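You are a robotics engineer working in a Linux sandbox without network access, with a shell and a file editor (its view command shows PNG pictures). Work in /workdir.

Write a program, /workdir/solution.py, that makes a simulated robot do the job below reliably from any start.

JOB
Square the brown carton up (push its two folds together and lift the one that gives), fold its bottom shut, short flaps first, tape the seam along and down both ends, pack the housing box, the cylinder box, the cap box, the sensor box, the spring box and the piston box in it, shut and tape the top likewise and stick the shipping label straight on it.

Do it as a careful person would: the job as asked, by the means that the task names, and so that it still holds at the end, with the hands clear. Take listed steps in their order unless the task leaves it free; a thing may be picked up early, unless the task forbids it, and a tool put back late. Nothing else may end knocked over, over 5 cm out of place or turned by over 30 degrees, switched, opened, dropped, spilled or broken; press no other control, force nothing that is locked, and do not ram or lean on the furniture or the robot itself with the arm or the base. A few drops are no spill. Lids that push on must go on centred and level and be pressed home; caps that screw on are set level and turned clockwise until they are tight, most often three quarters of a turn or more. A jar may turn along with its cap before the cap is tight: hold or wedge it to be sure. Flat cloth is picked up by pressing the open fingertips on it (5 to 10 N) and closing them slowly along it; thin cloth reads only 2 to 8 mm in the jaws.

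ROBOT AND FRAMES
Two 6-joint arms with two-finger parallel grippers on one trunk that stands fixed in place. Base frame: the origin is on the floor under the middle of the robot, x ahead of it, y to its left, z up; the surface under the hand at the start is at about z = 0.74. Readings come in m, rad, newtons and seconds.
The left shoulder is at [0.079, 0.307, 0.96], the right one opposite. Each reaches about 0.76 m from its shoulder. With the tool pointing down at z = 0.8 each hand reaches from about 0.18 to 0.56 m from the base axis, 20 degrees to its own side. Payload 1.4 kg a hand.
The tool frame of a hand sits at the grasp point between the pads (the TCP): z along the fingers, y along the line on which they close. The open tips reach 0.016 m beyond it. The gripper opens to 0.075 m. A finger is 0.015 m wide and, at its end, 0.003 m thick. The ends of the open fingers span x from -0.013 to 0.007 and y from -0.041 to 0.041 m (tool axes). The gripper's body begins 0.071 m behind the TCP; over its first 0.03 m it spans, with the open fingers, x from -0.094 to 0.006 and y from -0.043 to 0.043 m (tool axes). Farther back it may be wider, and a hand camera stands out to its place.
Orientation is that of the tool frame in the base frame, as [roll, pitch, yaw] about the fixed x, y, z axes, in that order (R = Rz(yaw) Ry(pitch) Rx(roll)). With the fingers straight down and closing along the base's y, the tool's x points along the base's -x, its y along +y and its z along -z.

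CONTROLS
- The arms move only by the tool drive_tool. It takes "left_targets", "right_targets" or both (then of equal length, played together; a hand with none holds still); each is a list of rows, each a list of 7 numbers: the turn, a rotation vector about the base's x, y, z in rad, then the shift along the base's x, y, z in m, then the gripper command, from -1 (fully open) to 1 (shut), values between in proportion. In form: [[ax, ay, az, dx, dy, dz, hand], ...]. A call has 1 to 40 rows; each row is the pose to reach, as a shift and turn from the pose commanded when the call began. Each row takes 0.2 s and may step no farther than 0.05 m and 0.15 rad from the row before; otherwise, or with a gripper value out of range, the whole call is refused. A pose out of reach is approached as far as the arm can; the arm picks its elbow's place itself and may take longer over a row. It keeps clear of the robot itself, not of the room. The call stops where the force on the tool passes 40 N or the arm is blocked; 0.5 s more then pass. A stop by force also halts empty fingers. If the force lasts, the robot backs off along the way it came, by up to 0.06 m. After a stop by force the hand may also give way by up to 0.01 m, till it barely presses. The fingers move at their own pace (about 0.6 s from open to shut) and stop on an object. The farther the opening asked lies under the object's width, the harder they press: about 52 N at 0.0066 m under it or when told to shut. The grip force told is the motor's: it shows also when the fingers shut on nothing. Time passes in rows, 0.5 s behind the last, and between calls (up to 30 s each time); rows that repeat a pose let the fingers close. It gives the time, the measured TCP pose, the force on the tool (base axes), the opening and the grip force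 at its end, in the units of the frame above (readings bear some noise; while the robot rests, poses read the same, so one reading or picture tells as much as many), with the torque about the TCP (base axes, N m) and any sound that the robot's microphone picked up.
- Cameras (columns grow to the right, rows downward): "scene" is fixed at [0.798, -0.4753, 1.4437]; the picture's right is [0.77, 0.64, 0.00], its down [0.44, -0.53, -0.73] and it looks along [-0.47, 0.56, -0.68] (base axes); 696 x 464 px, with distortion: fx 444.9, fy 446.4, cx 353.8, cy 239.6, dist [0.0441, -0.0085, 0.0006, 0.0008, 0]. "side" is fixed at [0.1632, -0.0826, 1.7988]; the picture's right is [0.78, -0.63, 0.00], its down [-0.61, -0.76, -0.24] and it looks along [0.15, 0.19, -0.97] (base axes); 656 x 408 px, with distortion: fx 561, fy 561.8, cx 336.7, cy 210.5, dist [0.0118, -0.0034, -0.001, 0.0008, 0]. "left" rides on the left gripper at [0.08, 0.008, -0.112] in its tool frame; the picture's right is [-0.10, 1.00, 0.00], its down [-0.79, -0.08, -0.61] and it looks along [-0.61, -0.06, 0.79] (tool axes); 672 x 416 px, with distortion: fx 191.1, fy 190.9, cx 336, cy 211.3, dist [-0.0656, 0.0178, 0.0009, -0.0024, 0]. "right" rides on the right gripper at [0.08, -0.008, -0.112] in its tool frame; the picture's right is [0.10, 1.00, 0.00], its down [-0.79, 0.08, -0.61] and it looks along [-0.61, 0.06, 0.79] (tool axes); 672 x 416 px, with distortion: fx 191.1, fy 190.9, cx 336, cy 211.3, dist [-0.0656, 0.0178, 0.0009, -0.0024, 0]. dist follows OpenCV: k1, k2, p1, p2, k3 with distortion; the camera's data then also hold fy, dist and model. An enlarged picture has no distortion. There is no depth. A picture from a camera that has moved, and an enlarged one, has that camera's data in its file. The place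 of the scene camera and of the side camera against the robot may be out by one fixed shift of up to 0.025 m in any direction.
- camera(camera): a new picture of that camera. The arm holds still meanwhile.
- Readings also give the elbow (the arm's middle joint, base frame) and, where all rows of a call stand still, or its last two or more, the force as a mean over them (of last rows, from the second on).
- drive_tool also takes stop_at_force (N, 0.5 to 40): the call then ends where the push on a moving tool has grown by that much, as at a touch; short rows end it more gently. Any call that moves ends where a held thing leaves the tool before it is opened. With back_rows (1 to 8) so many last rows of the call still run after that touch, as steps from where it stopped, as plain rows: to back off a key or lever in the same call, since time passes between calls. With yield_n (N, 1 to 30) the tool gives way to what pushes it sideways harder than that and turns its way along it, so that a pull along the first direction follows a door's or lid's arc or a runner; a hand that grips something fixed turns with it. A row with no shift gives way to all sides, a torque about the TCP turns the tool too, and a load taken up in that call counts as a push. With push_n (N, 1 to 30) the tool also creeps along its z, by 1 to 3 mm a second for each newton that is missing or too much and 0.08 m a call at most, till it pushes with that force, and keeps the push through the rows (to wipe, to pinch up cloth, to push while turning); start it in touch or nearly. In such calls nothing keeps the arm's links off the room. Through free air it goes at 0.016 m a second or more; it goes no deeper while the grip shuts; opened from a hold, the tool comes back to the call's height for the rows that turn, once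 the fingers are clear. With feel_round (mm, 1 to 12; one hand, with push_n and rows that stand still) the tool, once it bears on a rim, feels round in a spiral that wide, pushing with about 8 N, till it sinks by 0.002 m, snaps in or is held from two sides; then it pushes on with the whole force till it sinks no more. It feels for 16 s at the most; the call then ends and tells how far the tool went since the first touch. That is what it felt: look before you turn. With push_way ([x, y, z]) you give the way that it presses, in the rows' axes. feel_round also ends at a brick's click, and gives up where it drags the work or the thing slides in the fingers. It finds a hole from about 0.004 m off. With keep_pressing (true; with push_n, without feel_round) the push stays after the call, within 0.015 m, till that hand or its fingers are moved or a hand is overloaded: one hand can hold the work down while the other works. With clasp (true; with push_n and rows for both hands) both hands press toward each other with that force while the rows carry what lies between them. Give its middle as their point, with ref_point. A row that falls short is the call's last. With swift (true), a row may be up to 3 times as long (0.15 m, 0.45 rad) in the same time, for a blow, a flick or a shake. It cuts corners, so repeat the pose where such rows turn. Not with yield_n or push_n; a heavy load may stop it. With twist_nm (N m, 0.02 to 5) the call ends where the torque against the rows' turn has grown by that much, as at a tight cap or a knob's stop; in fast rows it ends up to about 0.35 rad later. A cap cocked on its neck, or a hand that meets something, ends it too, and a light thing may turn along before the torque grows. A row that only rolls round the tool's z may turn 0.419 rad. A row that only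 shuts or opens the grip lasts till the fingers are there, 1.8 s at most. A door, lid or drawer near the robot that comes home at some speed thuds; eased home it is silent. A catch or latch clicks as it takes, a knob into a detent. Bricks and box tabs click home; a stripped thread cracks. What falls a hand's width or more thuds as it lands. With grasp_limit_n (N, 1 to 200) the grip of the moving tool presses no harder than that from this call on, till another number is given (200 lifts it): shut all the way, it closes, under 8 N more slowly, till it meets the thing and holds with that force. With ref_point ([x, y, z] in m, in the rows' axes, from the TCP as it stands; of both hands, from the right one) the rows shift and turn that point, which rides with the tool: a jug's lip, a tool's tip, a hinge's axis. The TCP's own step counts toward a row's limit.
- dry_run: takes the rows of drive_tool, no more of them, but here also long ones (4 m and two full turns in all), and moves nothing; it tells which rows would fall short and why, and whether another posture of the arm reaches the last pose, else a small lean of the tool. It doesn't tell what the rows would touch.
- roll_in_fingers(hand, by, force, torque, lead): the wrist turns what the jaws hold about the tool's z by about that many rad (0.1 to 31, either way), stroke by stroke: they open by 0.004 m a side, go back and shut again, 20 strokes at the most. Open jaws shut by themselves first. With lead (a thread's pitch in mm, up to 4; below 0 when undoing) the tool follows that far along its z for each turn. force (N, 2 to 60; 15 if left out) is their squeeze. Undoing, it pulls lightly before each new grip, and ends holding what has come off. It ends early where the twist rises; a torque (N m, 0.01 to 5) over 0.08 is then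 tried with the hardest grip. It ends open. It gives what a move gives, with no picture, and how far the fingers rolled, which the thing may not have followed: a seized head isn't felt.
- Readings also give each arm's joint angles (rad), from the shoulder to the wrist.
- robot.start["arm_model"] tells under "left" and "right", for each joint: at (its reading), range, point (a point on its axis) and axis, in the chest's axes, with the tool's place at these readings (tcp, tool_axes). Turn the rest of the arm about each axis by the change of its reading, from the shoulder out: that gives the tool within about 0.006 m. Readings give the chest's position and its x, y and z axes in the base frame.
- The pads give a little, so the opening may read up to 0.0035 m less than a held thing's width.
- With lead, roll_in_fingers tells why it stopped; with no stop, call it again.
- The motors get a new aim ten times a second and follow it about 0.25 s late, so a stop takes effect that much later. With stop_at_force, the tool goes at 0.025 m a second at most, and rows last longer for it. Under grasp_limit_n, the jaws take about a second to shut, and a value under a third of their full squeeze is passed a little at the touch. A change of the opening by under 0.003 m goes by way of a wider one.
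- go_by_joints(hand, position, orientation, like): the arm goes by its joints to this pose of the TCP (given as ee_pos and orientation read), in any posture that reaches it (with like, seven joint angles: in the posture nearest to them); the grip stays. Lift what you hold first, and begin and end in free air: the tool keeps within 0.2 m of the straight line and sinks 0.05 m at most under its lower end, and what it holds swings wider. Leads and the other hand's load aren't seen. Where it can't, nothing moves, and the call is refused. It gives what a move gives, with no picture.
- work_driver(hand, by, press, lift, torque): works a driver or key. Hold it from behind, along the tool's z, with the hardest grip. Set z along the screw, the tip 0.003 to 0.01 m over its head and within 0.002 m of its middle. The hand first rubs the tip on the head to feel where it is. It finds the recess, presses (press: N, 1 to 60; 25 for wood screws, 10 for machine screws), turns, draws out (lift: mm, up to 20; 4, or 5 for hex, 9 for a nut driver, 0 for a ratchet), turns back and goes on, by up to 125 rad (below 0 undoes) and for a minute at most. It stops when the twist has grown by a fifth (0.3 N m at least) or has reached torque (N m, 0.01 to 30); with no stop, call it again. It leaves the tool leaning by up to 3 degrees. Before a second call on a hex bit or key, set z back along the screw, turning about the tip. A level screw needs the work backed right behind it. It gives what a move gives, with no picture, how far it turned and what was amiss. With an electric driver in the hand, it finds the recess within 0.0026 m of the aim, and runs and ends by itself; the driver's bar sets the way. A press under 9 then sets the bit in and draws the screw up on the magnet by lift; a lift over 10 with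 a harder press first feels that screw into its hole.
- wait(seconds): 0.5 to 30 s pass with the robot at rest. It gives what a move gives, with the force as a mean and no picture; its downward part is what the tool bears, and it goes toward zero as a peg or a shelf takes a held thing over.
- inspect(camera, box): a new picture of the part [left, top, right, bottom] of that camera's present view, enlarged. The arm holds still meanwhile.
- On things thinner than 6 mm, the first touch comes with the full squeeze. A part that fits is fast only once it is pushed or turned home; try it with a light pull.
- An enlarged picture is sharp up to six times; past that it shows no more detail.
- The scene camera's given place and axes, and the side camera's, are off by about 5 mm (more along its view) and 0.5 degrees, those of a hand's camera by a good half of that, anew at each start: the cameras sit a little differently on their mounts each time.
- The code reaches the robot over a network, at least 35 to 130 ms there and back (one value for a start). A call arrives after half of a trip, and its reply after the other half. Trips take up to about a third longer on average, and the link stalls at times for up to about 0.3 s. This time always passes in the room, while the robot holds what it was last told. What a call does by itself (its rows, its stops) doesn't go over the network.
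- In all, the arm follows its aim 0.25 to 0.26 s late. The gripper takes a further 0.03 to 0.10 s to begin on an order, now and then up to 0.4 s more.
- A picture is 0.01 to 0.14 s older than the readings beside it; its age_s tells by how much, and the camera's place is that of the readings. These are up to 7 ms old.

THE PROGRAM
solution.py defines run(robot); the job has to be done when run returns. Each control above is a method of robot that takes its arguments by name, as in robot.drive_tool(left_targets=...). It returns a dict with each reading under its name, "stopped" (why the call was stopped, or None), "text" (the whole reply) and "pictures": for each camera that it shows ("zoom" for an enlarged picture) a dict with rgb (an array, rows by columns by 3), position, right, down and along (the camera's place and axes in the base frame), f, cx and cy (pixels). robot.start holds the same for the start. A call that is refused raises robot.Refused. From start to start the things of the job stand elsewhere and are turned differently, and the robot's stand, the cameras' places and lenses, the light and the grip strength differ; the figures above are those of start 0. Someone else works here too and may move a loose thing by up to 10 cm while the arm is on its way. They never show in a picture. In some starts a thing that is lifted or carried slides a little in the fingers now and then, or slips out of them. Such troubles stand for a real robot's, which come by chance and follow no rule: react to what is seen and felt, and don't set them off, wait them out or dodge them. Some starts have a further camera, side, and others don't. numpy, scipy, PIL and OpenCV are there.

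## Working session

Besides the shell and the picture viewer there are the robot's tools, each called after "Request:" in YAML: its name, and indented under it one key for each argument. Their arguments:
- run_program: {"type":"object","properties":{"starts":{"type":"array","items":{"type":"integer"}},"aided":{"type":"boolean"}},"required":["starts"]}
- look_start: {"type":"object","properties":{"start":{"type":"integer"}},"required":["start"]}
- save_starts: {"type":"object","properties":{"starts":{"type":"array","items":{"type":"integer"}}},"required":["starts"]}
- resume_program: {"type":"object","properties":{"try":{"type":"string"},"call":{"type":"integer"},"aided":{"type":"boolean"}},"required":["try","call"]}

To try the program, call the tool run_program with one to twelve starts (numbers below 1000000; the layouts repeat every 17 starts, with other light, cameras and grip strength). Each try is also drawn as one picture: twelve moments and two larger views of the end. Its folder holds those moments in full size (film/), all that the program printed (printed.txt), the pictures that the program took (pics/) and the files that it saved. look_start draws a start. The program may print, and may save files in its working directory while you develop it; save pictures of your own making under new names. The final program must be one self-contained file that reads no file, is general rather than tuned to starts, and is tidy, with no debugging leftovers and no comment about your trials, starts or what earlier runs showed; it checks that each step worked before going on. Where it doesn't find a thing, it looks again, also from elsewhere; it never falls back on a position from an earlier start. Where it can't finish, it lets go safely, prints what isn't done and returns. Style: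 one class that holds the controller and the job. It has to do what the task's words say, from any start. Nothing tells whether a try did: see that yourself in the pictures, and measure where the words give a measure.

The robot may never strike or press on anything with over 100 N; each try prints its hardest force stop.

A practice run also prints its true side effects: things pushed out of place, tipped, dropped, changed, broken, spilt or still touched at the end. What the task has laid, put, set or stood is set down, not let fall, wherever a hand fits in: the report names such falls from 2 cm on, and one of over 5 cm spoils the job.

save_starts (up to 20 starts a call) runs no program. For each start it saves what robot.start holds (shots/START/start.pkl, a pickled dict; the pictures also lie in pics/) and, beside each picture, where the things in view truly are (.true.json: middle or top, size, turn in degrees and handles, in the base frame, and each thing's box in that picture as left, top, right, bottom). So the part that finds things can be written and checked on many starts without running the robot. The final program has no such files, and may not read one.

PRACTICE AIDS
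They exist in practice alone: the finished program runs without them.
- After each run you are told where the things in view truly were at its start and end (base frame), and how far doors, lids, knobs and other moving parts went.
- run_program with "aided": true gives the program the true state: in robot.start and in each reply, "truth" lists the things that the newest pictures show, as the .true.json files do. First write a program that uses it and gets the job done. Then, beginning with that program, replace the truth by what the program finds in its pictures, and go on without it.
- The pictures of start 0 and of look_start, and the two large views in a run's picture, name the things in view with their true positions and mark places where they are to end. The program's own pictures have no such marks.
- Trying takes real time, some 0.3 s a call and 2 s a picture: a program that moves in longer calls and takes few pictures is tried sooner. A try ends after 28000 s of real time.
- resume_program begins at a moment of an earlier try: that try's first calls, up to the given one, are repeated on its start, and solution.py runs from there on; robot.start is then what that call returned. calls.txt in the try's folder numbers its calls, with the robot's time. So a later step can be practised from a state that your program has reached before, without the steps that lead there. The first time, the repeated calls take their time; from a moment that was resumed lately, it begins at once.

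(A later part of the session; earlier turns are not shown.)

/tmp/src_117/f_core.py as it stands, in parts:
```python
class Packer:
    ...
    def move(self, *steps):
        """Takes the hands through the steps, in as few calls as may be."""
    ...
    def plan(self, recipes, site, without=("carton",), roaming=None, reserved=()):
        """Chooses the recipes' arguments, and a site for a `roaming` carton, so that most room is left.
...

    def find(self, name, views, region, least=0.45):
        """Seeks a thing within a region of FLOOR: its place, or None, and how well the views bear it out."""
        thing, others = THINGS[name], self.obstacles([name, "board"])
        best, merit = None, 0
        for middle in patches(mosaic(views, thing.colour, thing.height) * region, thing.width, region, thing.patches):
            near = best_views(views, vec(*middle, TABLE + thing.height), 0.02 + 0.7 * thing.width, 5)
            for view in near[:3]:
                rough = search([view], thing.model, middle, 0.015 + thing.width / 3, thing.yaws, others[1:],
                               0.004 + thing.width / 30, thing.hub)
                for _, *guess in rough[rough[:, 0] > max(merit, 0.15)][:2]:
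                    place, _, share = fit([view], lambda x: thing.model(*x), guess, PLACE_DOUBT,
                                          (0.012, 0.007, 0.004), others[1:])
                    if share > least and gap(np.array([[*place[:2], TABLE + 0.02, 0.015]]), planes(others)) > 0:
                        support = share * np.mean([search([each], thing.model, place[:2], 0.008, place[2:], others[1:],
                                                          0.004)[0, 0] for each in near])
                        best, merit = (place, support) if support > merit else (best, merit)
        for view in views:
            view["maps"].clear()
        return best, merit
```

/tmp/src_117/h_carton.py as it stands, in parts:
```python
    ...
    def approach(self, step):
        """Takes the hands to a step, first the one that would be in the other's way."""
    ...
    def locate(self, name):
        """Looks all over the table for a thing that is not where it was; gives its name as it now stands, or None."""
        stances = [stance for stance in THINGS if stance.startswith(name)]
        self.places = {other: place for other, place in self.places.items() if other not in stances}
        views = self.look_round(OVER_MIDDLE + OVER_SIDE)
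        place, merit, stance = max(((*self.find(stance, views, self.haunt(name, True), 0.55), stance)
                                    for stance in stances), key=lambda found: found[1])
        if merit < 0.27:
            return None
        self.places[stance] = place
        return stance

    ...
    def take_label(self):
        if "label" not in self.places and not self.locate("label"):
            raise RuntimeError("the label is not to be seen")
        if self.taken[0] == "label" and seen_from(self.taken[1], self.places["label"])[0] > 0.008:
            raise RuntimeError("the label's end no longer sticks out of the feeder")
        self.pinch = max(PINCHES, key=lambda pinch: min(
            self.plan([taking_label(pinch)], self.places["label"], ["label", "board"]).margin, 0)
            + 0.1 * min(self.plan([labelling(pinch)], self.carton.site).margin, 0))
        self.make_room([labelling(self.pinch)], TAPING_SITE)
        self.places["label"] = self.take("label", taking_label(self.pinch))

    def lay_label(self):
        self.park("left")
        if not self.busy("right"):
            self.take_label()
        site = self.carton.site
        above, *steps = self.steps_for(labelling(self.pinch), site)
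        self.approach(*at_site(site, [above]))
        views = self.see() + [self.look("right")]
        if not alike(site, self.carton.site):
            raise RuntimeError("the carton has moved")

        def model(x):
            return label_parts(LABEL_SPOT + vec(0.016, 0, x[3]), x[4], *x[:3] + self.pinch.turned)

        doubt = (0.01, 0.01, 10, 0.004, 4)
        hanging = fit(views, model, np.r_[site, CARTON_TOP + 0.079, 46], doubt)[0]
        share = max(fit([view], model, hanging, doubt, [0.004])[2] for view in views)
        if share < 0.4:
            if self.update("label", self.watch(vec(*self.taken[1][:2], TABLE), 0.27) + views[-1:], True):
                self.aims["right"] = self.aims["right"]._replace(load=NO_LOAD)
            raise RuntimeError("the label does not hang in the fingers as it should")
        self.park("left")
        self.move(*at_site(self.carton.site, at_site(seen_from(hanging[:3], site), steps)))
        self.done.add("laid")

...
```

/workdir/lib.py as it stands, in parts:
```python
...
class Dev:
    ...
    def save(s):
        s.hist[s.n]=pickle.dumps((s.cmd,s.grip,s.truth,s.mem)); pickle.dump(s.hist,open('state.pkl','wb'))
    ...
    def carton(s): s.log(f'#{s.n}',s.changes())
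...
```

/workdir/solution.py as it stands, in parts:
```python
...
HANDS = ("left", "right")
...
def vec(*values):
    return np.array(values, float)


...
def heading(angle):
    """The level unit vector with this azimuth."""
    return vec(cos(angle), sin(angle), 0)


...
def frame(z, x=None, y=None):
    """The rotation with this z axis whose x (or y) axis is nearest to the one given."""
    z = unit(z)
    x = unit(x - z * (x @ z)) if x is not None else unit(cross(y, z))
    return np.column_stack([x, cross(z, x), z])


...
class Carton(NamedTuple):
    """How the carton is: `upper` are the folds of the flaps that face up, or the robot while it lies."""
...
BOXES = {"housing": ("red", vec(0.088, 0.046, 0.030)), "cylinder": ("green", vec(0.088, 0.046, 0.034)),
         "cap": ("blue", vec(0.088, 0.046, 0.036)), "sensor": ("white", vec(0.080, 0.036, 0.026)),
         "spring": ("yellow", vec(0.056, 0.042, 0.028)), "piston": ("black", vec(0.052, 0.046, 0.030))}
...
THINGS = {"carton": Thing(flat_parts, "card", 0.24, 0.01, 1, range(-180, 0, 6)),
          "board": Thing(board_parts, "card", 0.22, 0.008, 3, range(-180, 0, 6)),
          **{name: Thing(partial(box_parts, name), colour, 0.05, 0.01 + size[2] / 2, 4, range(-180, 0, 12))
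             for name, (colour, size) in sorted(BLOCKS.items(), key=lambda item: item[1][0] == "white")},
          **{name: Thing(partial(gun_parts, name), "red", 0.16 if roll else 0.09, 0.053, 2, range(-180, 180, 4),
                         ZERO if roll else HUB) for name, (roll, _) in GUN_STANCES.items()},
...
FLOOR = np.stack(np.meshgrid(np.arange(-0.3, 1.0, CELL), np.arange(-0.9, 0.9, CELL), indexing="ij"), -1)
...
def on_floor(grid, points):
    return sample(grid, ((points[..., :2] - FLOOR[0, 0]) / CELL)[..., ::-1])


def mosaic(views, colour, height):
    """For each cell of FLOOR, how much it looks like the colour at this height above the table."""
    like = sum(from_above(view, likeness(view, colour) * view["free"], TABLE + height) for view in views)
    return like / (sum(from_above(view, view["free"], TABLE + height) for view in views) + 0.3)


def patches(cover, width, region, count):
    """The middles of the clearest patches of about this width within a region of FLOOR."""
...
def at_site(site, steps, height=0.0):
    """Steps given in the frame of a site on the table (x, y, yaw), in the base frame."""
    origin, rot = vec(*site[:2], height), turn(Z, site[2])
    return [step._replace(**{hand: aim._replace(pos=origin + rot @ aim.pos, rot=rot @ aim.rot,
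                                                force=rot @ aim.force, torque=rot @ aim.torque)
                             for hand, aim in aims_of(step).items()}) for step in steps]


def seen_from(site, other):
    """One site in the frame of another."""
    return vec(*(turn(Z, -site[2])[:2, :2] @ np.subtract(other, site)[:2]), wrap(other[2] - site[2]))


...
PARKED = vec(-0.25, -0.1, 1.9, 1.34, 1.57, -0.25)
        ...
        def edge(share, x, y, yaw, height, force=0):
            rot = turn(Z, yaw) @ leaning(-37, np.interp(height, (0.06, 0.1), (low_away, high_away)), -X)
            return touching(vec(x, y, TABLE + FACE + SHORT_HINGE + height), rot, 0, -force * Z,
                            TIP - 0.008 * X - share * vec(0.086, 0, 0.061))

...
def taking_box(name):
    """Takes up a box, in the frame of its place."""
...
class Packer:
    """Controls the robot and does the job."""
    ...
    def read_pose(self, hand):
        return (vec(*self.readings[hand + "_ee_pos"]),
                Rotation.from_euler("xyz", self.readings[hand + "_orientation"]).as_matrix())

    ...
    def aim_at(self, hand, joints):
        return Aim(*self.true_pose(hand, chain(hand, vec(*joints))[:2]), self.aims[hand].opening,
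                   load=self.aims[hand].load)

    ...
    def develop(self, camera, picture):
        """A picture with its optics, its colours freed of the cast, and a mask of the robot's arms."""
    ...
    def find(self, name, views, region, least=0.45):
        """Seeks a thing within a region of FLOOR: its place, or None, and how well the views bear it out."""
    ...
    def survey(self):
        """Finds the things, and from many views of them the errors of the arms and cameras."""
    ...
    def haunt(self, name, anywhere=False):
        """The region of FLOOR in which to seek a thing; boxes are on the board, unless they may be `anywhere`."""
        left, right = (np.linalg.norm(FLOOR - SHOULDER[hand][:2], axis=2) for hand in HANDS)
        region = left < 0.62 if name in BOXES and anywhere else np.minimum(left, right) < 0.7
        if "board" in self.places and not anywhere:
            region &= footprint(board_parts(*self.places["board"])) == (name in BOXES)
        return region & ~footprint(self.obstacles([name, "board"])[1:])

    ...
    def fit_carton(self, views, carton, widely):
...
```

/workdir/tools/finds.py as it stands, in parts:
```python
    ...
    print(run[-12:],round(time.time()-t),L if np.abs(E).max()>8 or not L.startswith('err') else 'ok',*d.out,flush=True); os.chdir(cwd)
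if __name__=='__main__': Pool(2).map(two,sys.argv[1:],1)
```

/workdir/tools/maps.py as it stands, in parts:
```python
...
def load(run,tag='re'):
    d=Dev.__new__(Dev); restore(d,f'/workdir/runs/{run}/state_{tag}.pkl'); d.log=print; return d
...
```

View /workdir/v/a.png

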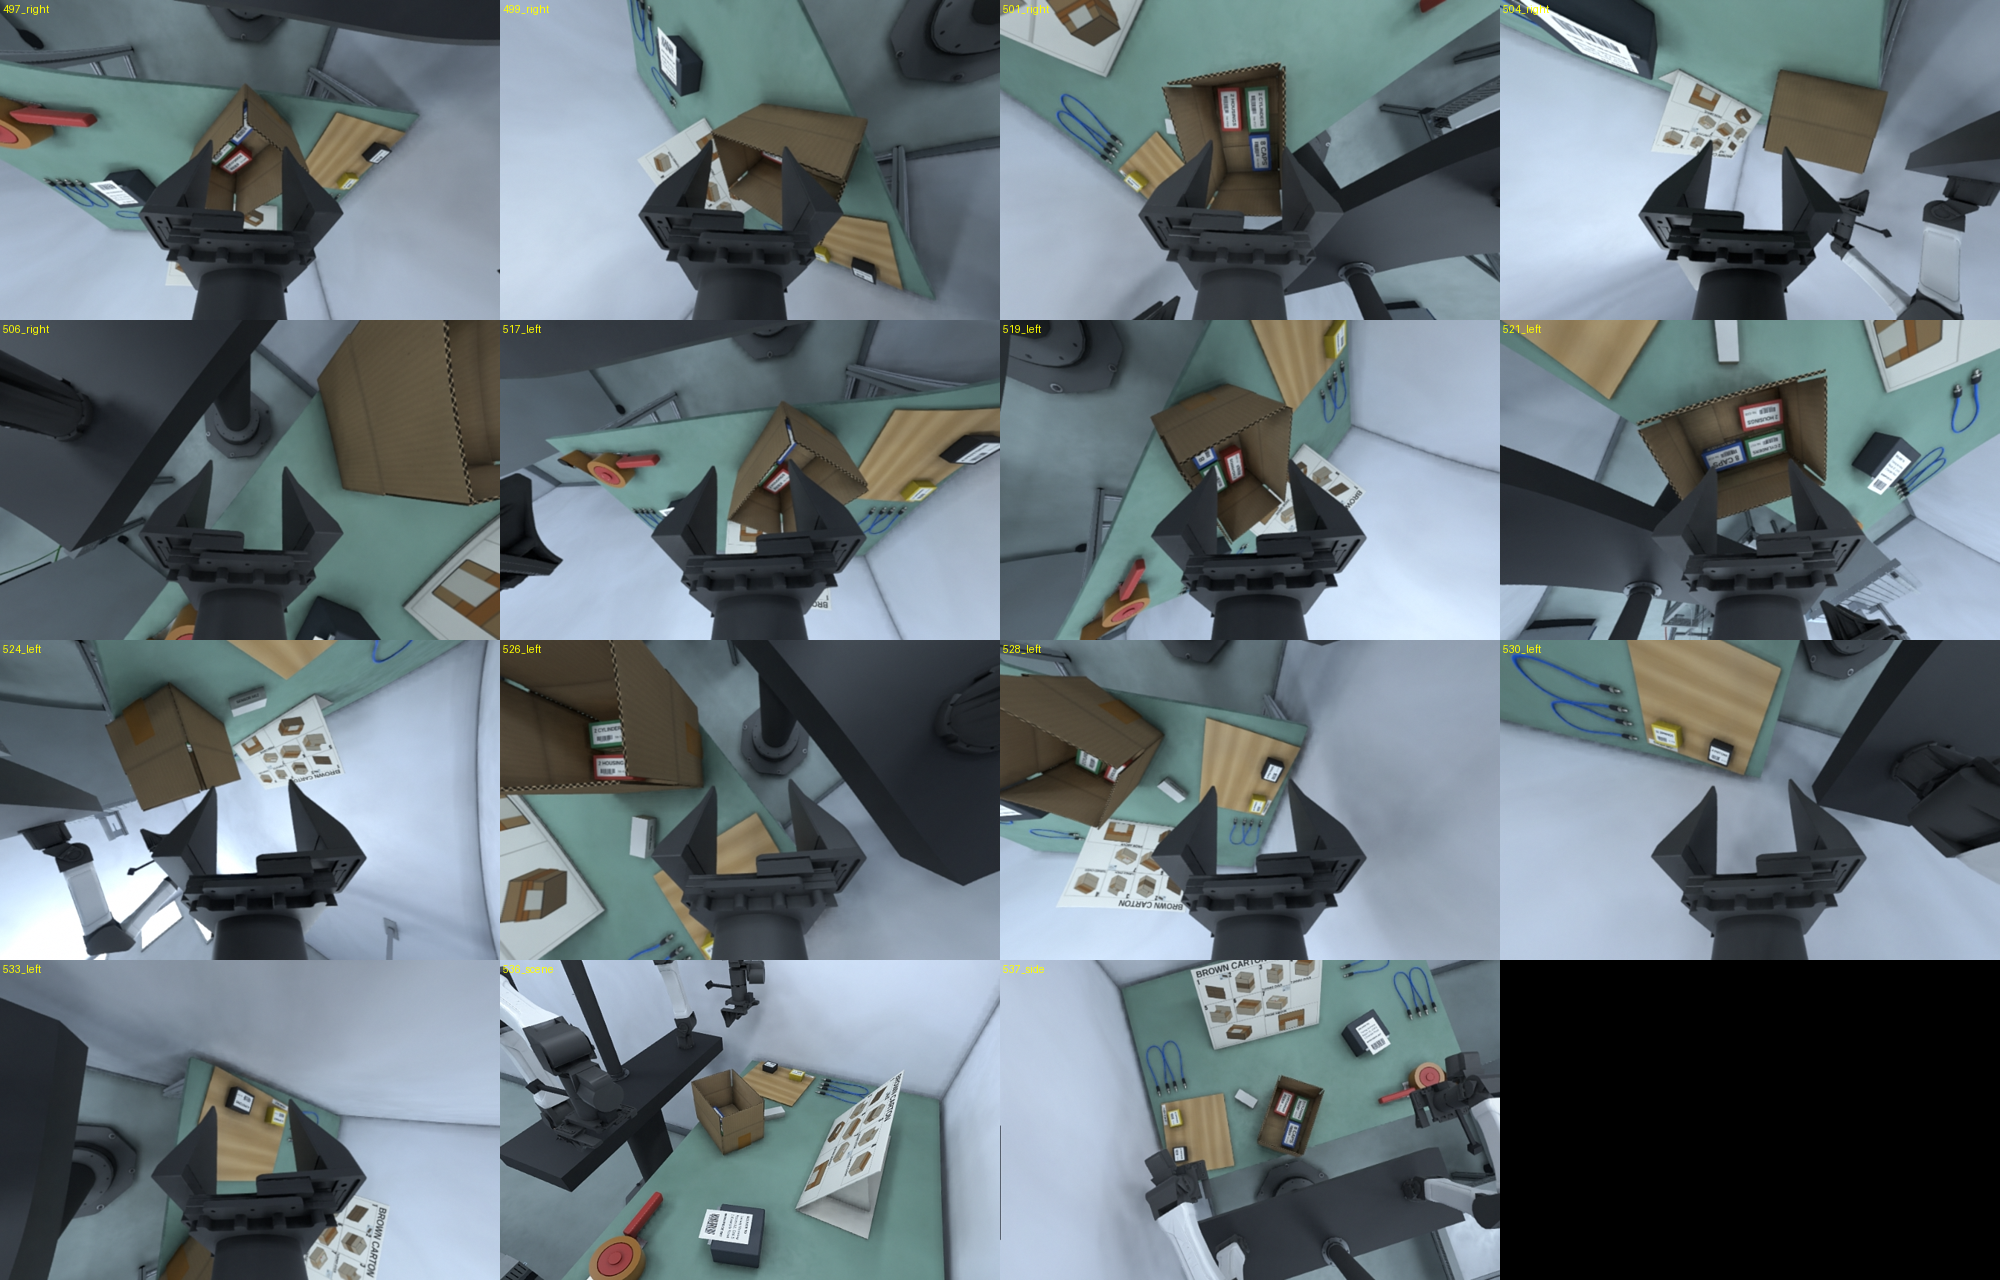

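```bash
cd /workdir; grep -n "def develop" -A32 src/f_core.py; grep -n "def likeness" -A22 src/c_vision.py; grep -n "def obstacles" -A10 src/f_core.py; grep -n "def __init__" -A22 src/f_core.py; grep -n "^BOXES" -A10 src/c_vision.py; cat runs/117_start239/pics/521_left.json; cat runs/117_start239/pics/537_side.json; ls runs/117_start239; grep -n "def fit" -A6 src/c_vision.py; grep -n "^class Carton" -A12 src/c_vision.py
```

```text
321:    def develop(self, camera, picture):
322-        """A picture with its optics, its colours freed of the cast, and a mask of the robot's arms."""
323-        view = self.optics(camera, picture)
324-        view["rgb"] = cv2.GaussianBlur(np.asarray(picture["rgb"], np.float32), (0, 0), 0.7)
325-        logs = np.log(view["rgb"] + 4)
326-        tone = np.dstack([logs[..., 0] - logs[..., 1], logs[..., 2] - logs[..., 1], logs.mean(2)])
327-        if camera not in self.casts:
328-            self.casts[camera] = colour_cast(view, tone)
329-        view["tone"] = tone - self.casts[camera]
330-        height, width = tone.shape[:2]
331-        grid = np.stack(np.meshgrid(np.arange(2, width, 4), np.arange(2, height, 4)), -1)
332-        ways, hidden = rays(view, grid), False
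333-        for hand in HANDS:
334-            balls = np.vstack(self.body(hand, Aim(*self.true_pose(hand), self.opening(hand)))[:2])
335-            offsets, radii = balls[:, :3] - view["pose"][0], balls[:, 3] + (0.003 if hand == camera else 0.01)
336-            tangents = (offsets ** 2).sum(1) - radii ** 2
337-            hidden |= (ways @ offsets[tangents > 0.003].T > np.sqrt(tangents[tangents > 0.003])).any(1)
338-        if view["pose"][0][0] < 0.2:
339-            hidden |= first_hits(view["pose"][0], ways, [BEAM])[1] == 0
340-        view["free"] = cv2.resize(1 - hidden.reshape(grid.shape[:2]).astype(np.float32), (width, height))
341-        return view
342-
343-    def look(self, camera):
344-        return self.develop(camera, self.call("camera", camera=camera)["pictures"][camera])
345-
346-    def watch(self, point, radius):
347-        """Enlarged views of a place from the fixed cameras."""
348-        views = []
349-        for camera in sorted(set(self.cameras) - set(HANDS)):
350-            optics = self.optics(camera, self.cameras[camera])
351-            half = radius * optics["focal"] / np.linalg.norm(point - optics["pose"][0])
352-            size = np.shape(self.cameras[camera]["rgb"])[1::-1]
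353-            box = np.clip(project(optics, point) + [-half, half], 0, size).astype(int)
175:def likeness(view, colour):
176-    """For each pixel, how much it looks like the named colour, from 0 to 1."""
177-    if colour not in view["maps"]:
178-        red, blue, light = cv2.split(view["tone"])
179-        saturation = np.hypot(red, blue)
180-        if colour == "white":
181-            like = ramp(-saturation, -0.16, 0.08) * ramp(light, -0.7, 0.2)
182-        elif colour == "paper":
183-            like = ramp(-saturation, -0.13, 0.1) * ramp(light, 0.25, 0.25)
184-        elif colour == "black":
185-            like = ramp(-saturation, -0.26, 0.1) * ramp(-light, 0.65, 0.3)
186-        else:
187-            hue, spread, least, most = HUES[colour]
188-            off = np.abs(wrap(np.degrees(np.arctan2(blue, red)) - hue))
189-            like = ramp(-off, -spread, 10) * ramp(saturation, least, 0.12) * ramp(-saturation, -most, 0.12)
190-        view["maps"][colour] = like.astype(np.float32)
191-    return view["maps"][colour]
192-
193-
194-def project(view, points, pose=None):
195-    """Pixels of points in the base frame; those far outside the field get negative ones."""
196-    pos, rot = pose or view["pose"]
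197-    local = (np.atleast_2d(points) - pos) @ rot
175:    def obstacles(self, without=()):
176-        """The parts of all things that stand on the table."""
177-        parts = [TABLE_TOP] + (self.carton.parts() if self.carton and "carton" not in without else [])
178-        for name, place in self.places.items():
179-            if name not in without and name != "carton":
180-                parts += THINGS[name].model(*place)
181-        return parts
182-
183-    def travel(self, hand, goal):
184-        """Takes a hand through free air to an aim, round whatever is in the way."""
185-        solids, other = planes(self.obstacles()), self.body(OTHER[hand], self.aims[OTHER[hand]])
4:    def __init__(self, robot):
5-        self.robot = robot
6-        self.readings = robot.start
7-        self.cameras = {name: picture for name, picture in robot.start["pictures"].items() if name != "zoom"}
8-        self.errors = {name: np.zeros(18 if name in HANDS else 6) for name in self.cameras}
9-        self.casts = {}
10-        self.places = {}
11-        self.carton = self.pinch = self.gun_place = self.fetched = self.taken = None
12-        self.raised = 0.0
13-        self.lost_at = ZERO
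14-        self.outcomes = ()
15-        self.done = set()
16-        self.retries = 0
17-        self.room = self.table = np.full(FLOOR.shape[:2], 1, np.float32)
18-        self.sent = {hand: self.read_pose(hand) for hand in HANDS}
19-        self.aims = {hand: Aim(*self.sent[hand], WIDE) for hand in HANDS}
20-        self.unsure = set()
21-        self.drag = {hand: np.zeros(6) for hand in HANDS}
22-
23-    # ------------------------------------------------------------ readings
24-
25-    def call(self, control, **arguments):
26-        reply = getattr(self.robot, control)(**arguments)
87:BOXES = {"housing": ("red", vec(0.088, 0.046, 0.030)), "cylinder": ("green", vec(0.088, 0.046, 0.034)),
88-         "cap": ("blue", vec(0.088, 0.046, 0.036)), "sensor": ("white", vec(0.080, 0.036, 0.026)),
89-         "spring": ("yellow", vec(0.056, 0.042, 0.028)), "piston": ("black", vec(0.052, 0.046, 0.030))}
90-FALLEN = {f"{name} on {side}": (colour, size[order]) for name, (colour, size) in BOXES.items()
91-          for side, order in (("end", [1, 2, 0]), ("edge", [0, 2, 1]))}
92-BLOCKS = {**BOXES, **FALLEN}
93-BOX_SHAPES = {name: block(-size[0] / 2, size[0] / 2, -size[1] / 2, size[1] / 2, 0, size[2])
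94-              for name, (_, size) in BLOCKS.items()}
95-BOARD_SIZE = vec(0.27, 0.24)
96-BOARD = block(*np.outer(BOARD_SIZE, (-0.5, 0.5)).flat, 0, BOARD_TOP - TABLE)
97-
{"position": [0.4417, 0.0935, 1.082], "right": [0.6716, -0.7287, 0.1338], "down": [-0.6811, -0.5363, 0.4985], "along": [-0.2916, -0.4259, -0.8566], "f": 191.1, "cx": 336.0, "cy": 211.3, "fy": 190.9, "dist": [-0.0656, 0.0178, 0.0009, -0.0024, 0], "model": "radial", "age_s": 0.031}{"position": [0.295, 0.1643, 1.8335], "right": [-0.2855, -0.9584, 0.0], "down": [-0.9519, 0.2835, -0.1162], "along": [0.1114, -0.0332, -0.9932], "f": 388.3, "cx": 336.7, "cy": 210.5, "fy": 388.9, "dist": [0.0118, -0.0034, -0.001, 0.0008, 0], "model": "radial", "age_s": 0.107}calls.txt
film
film.png
pics
printed.txt
solution.py
329:def fit(views, model, guess, spread, reaches=(0.02, 0.012, 0.007, 0.004), screens=(), pose_of=None):
330-    """Fits the numbers of a model, and by `pose_of` those of the camera, to the edges in the views.
331-
332-    `spread` gives the guess's standard deviations, or its covariance. Returns the numbers, their
333-    covariance and the share of the outline that was found where the model puts it.
334-    """
335-    guess, spread = np.array(guess, float), np.array(spread, float)
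57:class Carton(NamedTuple):
58-    """How the carton is: `upper` are the folds of the flaps that face up, or the robot while it lies."""
59-    site: np.ndarray
60-    corner: float = 2
61-    upper: tuple = (0, 0, 0, 0)
62-    lower: float = 0
63-    lying: bool = True
64-
65-    def centre(self):
66-        if self.lying:
67-            slant = cos(self.corner) * heading(self.site[2]) + sin(self.corner) * Z
68-            return vec(*self.site[:2], TABLE + CARD) + WIDTH / 2 * slant
69-        return vec(*self.site[:2], TABLE + (FACE if self.lower else RIM))
```

Request:
save_starts:
  starts: [239]

```text
shots/239: start.pkl, pics/000_scene.true.json, pics/000_right.true.json, pics/000_left.true.json, pics/000_side.true.json
```

```bash
cd /workdir; grep -n "def optics" -A12 src/f_core.py; grep -n "def camera_pose" -A14 src/f_core.py; grep -n "def true_pose" -A10 src/f_core.py;  grep -n "def read_pose" -A6 src/f_core.py; python3 -c "
import json
for t in json.load(open('shots/239/pics/000_side.true.json')): print(t)
" | cut -c1-260 | head -30; ls -t runs/116_start*/ | head -30; ls runs | grep "^11[4-6]"
```

```text
313:    def optics(self, camera, picture):
314-        view = {"camera": camera, "read": camera in HANDS and self.read_pose(camera), "maps": {},
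315-                "given": (vec(*picture["position"]), frame(vec(*picture["along"]), x=vec(*picture["right"]))),
316-                "focal": vec(picture["f"], picture.get("fy", picture["f"])),
317-                "middle": vec(picture["cx"], picture["cy"]), "dist": vec(*picture.get("dist", np.zeros(5)))}
318-        view["pose"] = self.camera_pose(view, self.errors[camera])
319-        return view
320-
321-    def develop(self, camera, picture):
322-        """A picture with its optics, its colours freed of the cast, and a mask of the robot's arms."""
323-        view = self.optics(camera, picture)
324-        view["rgb"] = cv2.GaussianBlur(np.asarray(picture["rgb"], np.float32), (0, 0), 0.7)
325-        logs = np.log(view["rgb"] + 4)
305:    def camera_pose(self, view, errors):
306-        pos, rot = view["given"]
307-        if view["camera"] not in HANDS:
308-            return pos + errors[:3], from_rotvec(errors[3:]) @ rot
309-        (read_pos, read_rot), (true_pos, true_rot) = view["read"], self.true_pose(view["camera"], view["read"], errors)
310-        return (true_pos + true_rot @ (read_rot.T @ (pos - read_pos) + errors[6:9]),
311-                true_rot @ from_rotvec(errors[9:12]) @ read_rot.T @ rot)
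312-
313-    def optics(self, camera, picture):
314-        view = {"camera": camera, "read": camera in HANDS and self.read_pose(camera), "maps": {},
315-                "given": (vec(*picture["position"]), frame(vec(*picture["along"]), x=vec(*picture["right"]))),
316-                "focal": vec(picture["f"], picture.get("fy", picture["f"])),
317-                "middle": vec(picture["cx"], picture["cy"]), "dist": vec(*picture.get("dist", np.zeros(5)))}
318-        view["pose"] = self.camera_pose(view, self.errors[camera])
319-        return view
38:    def true_pose(self, hand, read=None, errors=None):
39-        """Where the tool truly is when its pose reads so."""
40-        errors = self.errors[hand] if errors is None else errors
41-        arm = chain(hand, joints_for(hand, *(read or self.read_pose(hand)))[0] + errors[:6])
42-        tilt, pivot = from_rotvec(errors[15:18]), vec(0.4, 0, TABLE)
43-        return pivot + errors[12:15] + tilt @ (arm.tcp - pivot), tilt @ arm.rot
44-
45-    def joints(self, hand, aim):
46-        """The joint angles, as they would read, that put the tool truly at the aim, and their room."""
47-        errors = self.errors[hand]
48-        tilt, pivot = from_rotvec(-errors[15:18]), vec(0.4, 0, TABLE)
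31:    def read_pose(self, hand):
32-        return (vec(*self.readings[hand + "_ee_pos"]),
33-                Rotation.from_euler("xyz", self.readings[hand + "_orientation"]).as_matrix())
34-
35-    def opening(self, hand):
36-        return self.readings[hand + "_opening"]
37-
time_s
things
runs/116_start234/:
film
end.png
rec.pkl
pics
log.txt
state_park-left-right.pkl
state_press_label.pkl
fit627_97.jpg
fit627_96.jpg
state_lay_label.pkl
fit616_95.jpg
state_seal-top.pkl
tape602.png
fit602_94.jpg
fit602_93.jpg
fit602_92.jpg
fit602_91.jpg
fit562_90.jpg
fit562_89.jpg
fit549_88.jpg
fit542_87.jpg
fit542_86.jpg
fit542_85.jpg
fit542_84.jpg
fit534_83.jpg
state_tuck_top.pkl
fit528_82.jpg
fit528_81.jpg
fit528_80.jpg
114_start208
114_start209
114_start210
115_start208
116_start210
116_start211
116_start226
116_start227
116_start228
116_start229
116_start230
116_start231
116_start232
116_start233
116_start234
```

```bash
cd /workdir; cat > /tmp/rp.py <<'E'
import sys, json, glob, pickle, types, time, os
import numpy as np
from PIL import Image
sys.path.insert(0,'/workdir')
import solution as S
from solution import *
d='runs/117_start239/pics/'
start=pickle.load(open('shots/239/start.pkl','rb'))
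P=Packer(types.SimpleNamespace(start=start))
P.readings=dict(start)
mount={}
for h in HANDS:
    pos,rot=P.read_pose(h); p=start['pictures'][h]
    mount[h]=rot.T@(vec(*p['position'])-pos), rot.T@frame(vec(*p['along']),x=vec(*p['right']))
def setpose(h,pos,rot):
    P.readings[h+'_ee_pos']=pos; P.readings[h+'_orientation']=Rotation.from_matrix(rot).as_euler('xyz')
def load(f):
    cam=f.split('_')[-1][:-4]; p=json.load(open(f[:-4]+'.json')); p['rgb']=np.array(Image.open(f).convert('RGB'))
    for h in HANDS:
        a=P.aim_at(h,PARKED); setpose(h,a.pos,a.rot)
    if cam in HANDS:
        rot=frame(vec(*p['along']),x=vec(*p['right']))@mount[cam][1].T
        setpose(cam,vec(*p['position'])-rot@mount[cam][0],rot)
    v=P.develop(cam,p); v['f']=os.path.basename(f); return v
files=sorted(glob.glob(d+'*.png'))
def rng(a,b): return [load(f) for f in files if a<=int(os.path.basename(f)[:3])<=b]
if os.path.exists('/tmp/st239.pkl'):
    P.errors,P.places,P.casts,P.table,P.room=pickle.load(open('/tmp/st239.pkl','rb'))
else:
    end=int(os.path.basename([f for f in files if 'side' in f and '000_' not in f][0])[:3])
    P.look_round=lambda postures: rng(1,end)
    P.handy_place=lambda p:p
    P.survey()
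    pickle.dump((P.errors,P.places,P.casts,P.table,P.room),open('/tmp/st239.pkl','wb'))
for n in ('housing','cylinder','cap','sensor'): P.places.pop(n)
views=rng(497,537)
P.carton=Carton(vec(.446,.074,-36),90,(0,0,0,0),90,False)
c=max((P.fit_carton(views[-2:],P.carton._replace(site=vec(x,y,yaw)),True) for x,y,yaw in ((.41,.03,-36),(.41,.03,54))),key=lambda s:s[1]); print(c); P.carton=c[0]
if __name__=='__main__':
    for st in ('sensor','sensor on edge','sensor on end'):
        th=THINGS[st]; reg=P.haunt('sensor',True)
        m=mosaic(views,th.colour,th.height)*reg
        print(st,np.round(patches(m,th.width,reg,12),3).tolist())
        t=time.time(); print(P.find(st,views,reg,.55),time.time()-t)
        print(' near',P.find(st,views,reg&(np.linalg.norm(FLOOR-(.52,.13),axis=2)<.1),.55))
    Image.fromarray(np.uint8(np.hstack([np.clip(m,0,1),np.clip(P.table*10+.5,0,1)])*255)).resize((1600,1000)).save('v/a.png')
E
time python3 /tmp/rp.py
```

```text
(Carton(site=array([ 4.06212306e-01,  9.21483186e-03, -3.62038881e+01]), corner=np.float64(90.79495647492314), upper=array([0.90659775, 1.31374098, 0.3420682 , 1.58028776]), lower=90, lying=False), np.float64(0.7134831460674157))
sensor [[0.17, -0.29], [-0.3, 0.76], [0.62, 0.5], [0.25, -0.02], [0.25, -0.26], [-0.2, 0.83], [-0.22, -0.23], [-0.22, 0.21], [0.24, 0.03], [0.25, 0.34], [0.53, 0.14], [0.51, 0.69]]
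(None, 0) 0.623666524887085
 near (array([ 5.25069532e-01,  1.31711612e-01, -1.38414146e+02]), np.float64(0.40187911562791273))
sensor on edge [[0.17, -0.28], [-0.3, 0.76], [0.62, 0.5], [0.25, -0.01], [0.25, -0.26], [-0.2, 0.83], [-0.21, -0.23], [0.17, 0.22], [-0.3, 0.13], [-0.22, 0.21], [0.25, 0.33], [0.51, 0.69]]
(None, 0) 0.6352870464324951
 near (array([ 5.26226741e-01,  1.28805782e-01, -1.37171337e+02]), np.float64(0.37716491085749215))
sensor on end [[0.19, -0.28], [-0.3, 0.78], [0.24, -0.01], [-0.21, 0.83], [0.19, 0.22], [0.62, 0.49], [0.25, -0.26], [-0.19, -0.24], [0.25, -0.11], [0.51, 0.69], [0.18, 0.36], [0.61, 0.54]]
(None, 0) 0.6277554035186768
 near (array([   0.53193597,    0.14348853, -139.36696796]), np.float64(0.19811944623955155))
real	0m24.905s
user	0m33.530s
sys	0m0.233s
```

View /workdir/v/a.png

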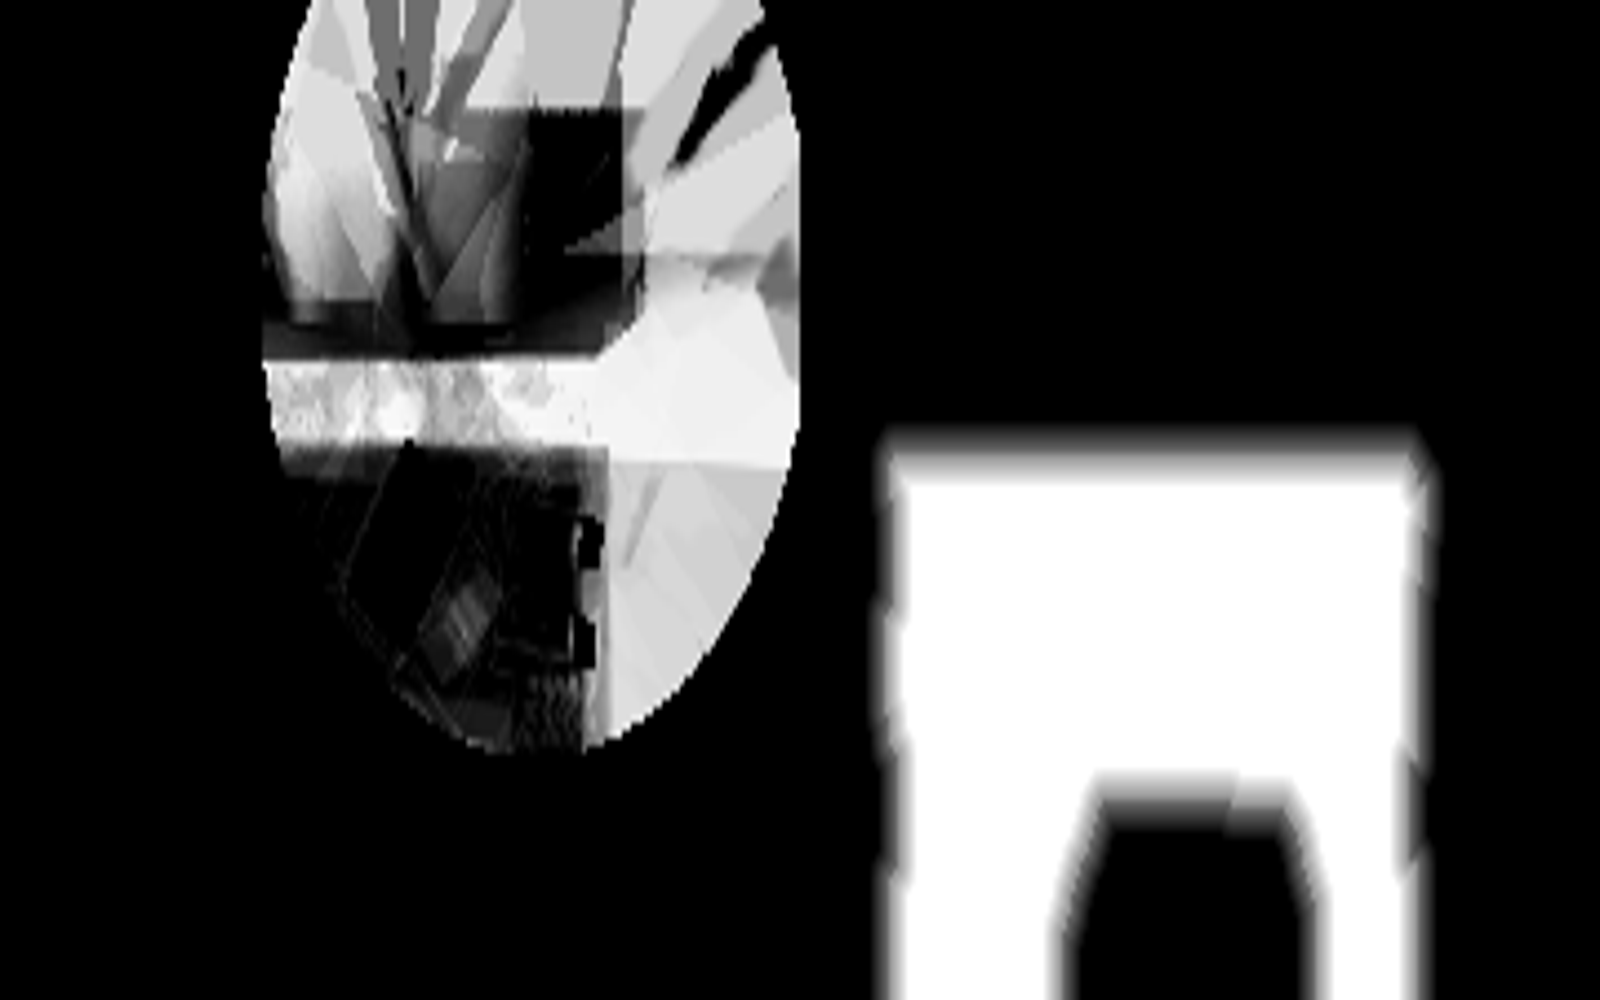

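```bash
cd /workdir; grep -n "def at_site" -A12 src/*.py | head -20; python3 - <<'E'
import sys; sys.path.insert(0,'tools')
from ed import sub
def s(f,a,b):
    t=open(f).read(); assert t.count(a)==1,(f,a,t.count(a)); open(f,'w').write(t.replace(a,b))
s('src/f_core.py','def find(self, name, views, region, least=0.45):','def find(self, name, views, region, least=0.45, patience=1):')
s('src/f_core.py','''        best, merit = None, 0
        for middle in patches(mosaic(views, thing.colour, thing.height) * region, thing.width, region, thing.patches):
''','''        best, merit, like = None, 0, mosaic(views, thing.colour, thing.height)
        for middle in patches(like * region, thing.width, region, patience * thing.patches):
''')
s('src/h_carton.py','''        place, merit, stance = max(((*self.find(stance, views, self.haunt(name, True), 0.55), stance)
                                    for stance in stances), key=lambda found: found[1])
''','''        region = self.haunt(name, True) & (self.table > (0 if name in BOXES else -0.1))
        place, merit, stance = max(((*self.find(stance, views, region, 0.55, 3), stance) for stance in stances),
                                   key=lambda found: found[1])
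''')
s('src/h_carton.py','''        if self.taken[0] == "label" and seen_from(self.taken[1], self.places["label"])[0] > 0.008:
            raise RuntimeError("the label's end no longer sticks out of the feeder")
''','''        if self.taken[0] == "label" and seen_from(self.taken[1], self.places["label"])[0] > 0.005:
            self.retake_label()
            return
''')
s('src/h_carton.py','''    def lay_label(self):
''','''    def retake_label(self):
        """Pinches a label that has slid back on the feeder once more, just in front of the feeder's edge."""
        _, feeder, steps = self.taken
        if seen_from(feeder, self.places["label"])[0] > 0.022:
            raise RuntimeError("the label's end no longer sticks out of the feeder")
        steps = at_site((0.004 + 0.001 * self.retries) * heading(feeder[2]), steps)
        self.approach(steps[0])
        self.move(*steps)

    def lay_label(self):
''')
E
grep -n "def depth_within" -A6 src/*.py; grep -n "def heading" -A3 src/*.py
cat src/*.py > solution.py; python3 tools/lint.py x
cat > /tmp/rp2.py <<'E'
from rp import *
P.look_round=lambda p: views
t=time.time(); st=P.locate('sensor'); print(st,P.places.get(st),time.time()-t, on_floor(P.table,np.array([[[.525,.13]]])))
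for s_ in ('sensor','sensor on edge','sensor on end'):
    th=THINGS[s_]; reg=P.haunt('sensor',True)&(P.table>0)
    print(np.round(patches(mosaic(views,th.colour,th.height)*reg,th.width,reg,12),3).tolist())
for by in (0,180):
    pl=P.plan([taking_box('sensor')],P.places[st]+(0,0,by),['sensor','board']); print(by,pl.margin,np.linalg.norm(pl.costs))
for n in ('spring','piston','label','housing','cylinder','cap'):
    old=P.places.get(n); t=time.time(); st=P.locate(n); print(n,old,st,P.places.get(st),round(time.time()-t,1))
E
PYTHONPATH=/tmp python3 /tmp/rp2.py
```

```text
src/d_aims.py:76:def at_site(site, steps, height=0.0):
src/d_aims.py-77-    """Steps given in the frame of a site on the table (x, y, yaw), in the base frame."""
src/d_aims.py-78-    origin, rot = vec(*site[:2], height), turn(Z, site[2])
src/d_aims.py-79-    return [step._replace(**{hand: aim._replace(pos=origin + rot @ aim.pos, rot=rot @ aim.rot,
src/d_aims.py-80-                                                force=rot @ aim.force, torque=rot @ aim.torque)
src/d_aims.py-81-                             for hand, aim in aims_of(step).items()}) for step in steps]
src/d_aims.py-82-
src/d_aims.py-83-
src/d_aims.py-84-def seen_from(site, other):
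src/d_aims.py-85-    """One site in the frame of another."""
src/d_aims.py-86-    return vec(*(turn(Z, -site[2])[:2, :2] @ np.subtract(other, site)[:2]), wrap(other[2] - site[2]))
src/d_aims.py-87-
src/d_aims.py-88-
src/c_vision.py:454:def depth_within(cells):
src/c_vision.py-455-    """For each cell of FLOOR, how deep it lies within a region; below zero outside it."""
src/c_vision.py-456-    return CELL * (cv2.distanceTransform(cells, cv2.DIST_L2, 5) - cv2.distanceTransform(1 - cells, cv2.DIST_L2, 5))
src/c_vision.py-457-
src/c_vision.py-458-
src/c_vision.py-459-def colour_cast(view, tone):
src/c_vision.py-460-    """A camera's colour cast and brightness, told by the green top of the table."""
src/a_geom.py:47:def heading(angle):
src/a_geom.py-48-    """The level unit vector with this azimuth."""
src/a_geom.py-49-    return vec(cos(angle), sin(angle), 0)
src/a_geom.py-50-
undefined: set() {'lying', 'site', 'lower', 'upper', 'corner'} 2407 lines
unused: ['__init__']
long: []
Traceback (most recent call last):
  File "/tmp/rp2.py", line 1, in <module>
    from rp import *
  File "/tmp/rp.py", line 5, in <module>
    import solution as S
  File "/workdir/solution.py", line 12, in <module>
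    import cv2
ModuleNotFoundError: No module named 'cv2'
```

```bash
cd /workdir; python3 /tmp/rp2.py
```

```text
(Carton(site=array([ 4.06212306e-01,  9.21483186e-03, -3.62038881e+01]), corner=np.float64(90.79495647492314), upper=array([0.90659775, 1.31374098, 0.3420682 , 1.58028776]), lower=90, lying=False), np.float64(0.7134831460674157))
sensor [ 5.25069532e-01  1.31711612e-01 -1.38414146e+02] 5.22867751121521 [[0.225]]
[[0.35, 0.49], [0.43, 0.47], [0.63, 0.47], [0.53, 0.14], [0.53, 0.46], [0.58, 0.47], [0.48, 0.47], [0.31, 0.46], [0.5, 0.1], [0.64, 0.38], [0.64, 0.33], [0.3, 0.34]]
[[0.36, 0.48], [0.43, 0.47], [0.63, 0.47], [0.53, 0.46], [0.58, 0.46], [0.53, 0.14], [0.48, 0.47], [0.31, 0.46], [0.5, 0.1], [0.63, 0.37], [0.3, 0.33], [0.29, -0.25]]
[[0.36, 0.48], [0.43, 0.47], [0.63, 0.46], [0.5, 0.46], [0.57, 0.46], [0.31, 0.46], [0.6, 0.42], [0.46, 0.43], [0.51, 0.15], [0.3, 0.41], [0.3, 0.32], [0.3, -0.16]]
0 -0.014134655645798893 14.369132581938466
180 0.011945350148635736 0.14706015310851647
spring [   0.53317456    0.40743674 -181.77037288] spring [   0.53075459    0.40931238 -181.12530525] 1.8
piston [ 0.40386507  0.42432982 -8.94973654] piston [ 0.40310766  0.4230702  -9.46749407] 3.2
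label [ 0.59392209 -0.37239895 14.81774362] label [ 0.59430356 -0.37419841 15.00035088] 1.7
housing None None None 0.4
cylinder None None None 0.4
cap None None None 1.4
```

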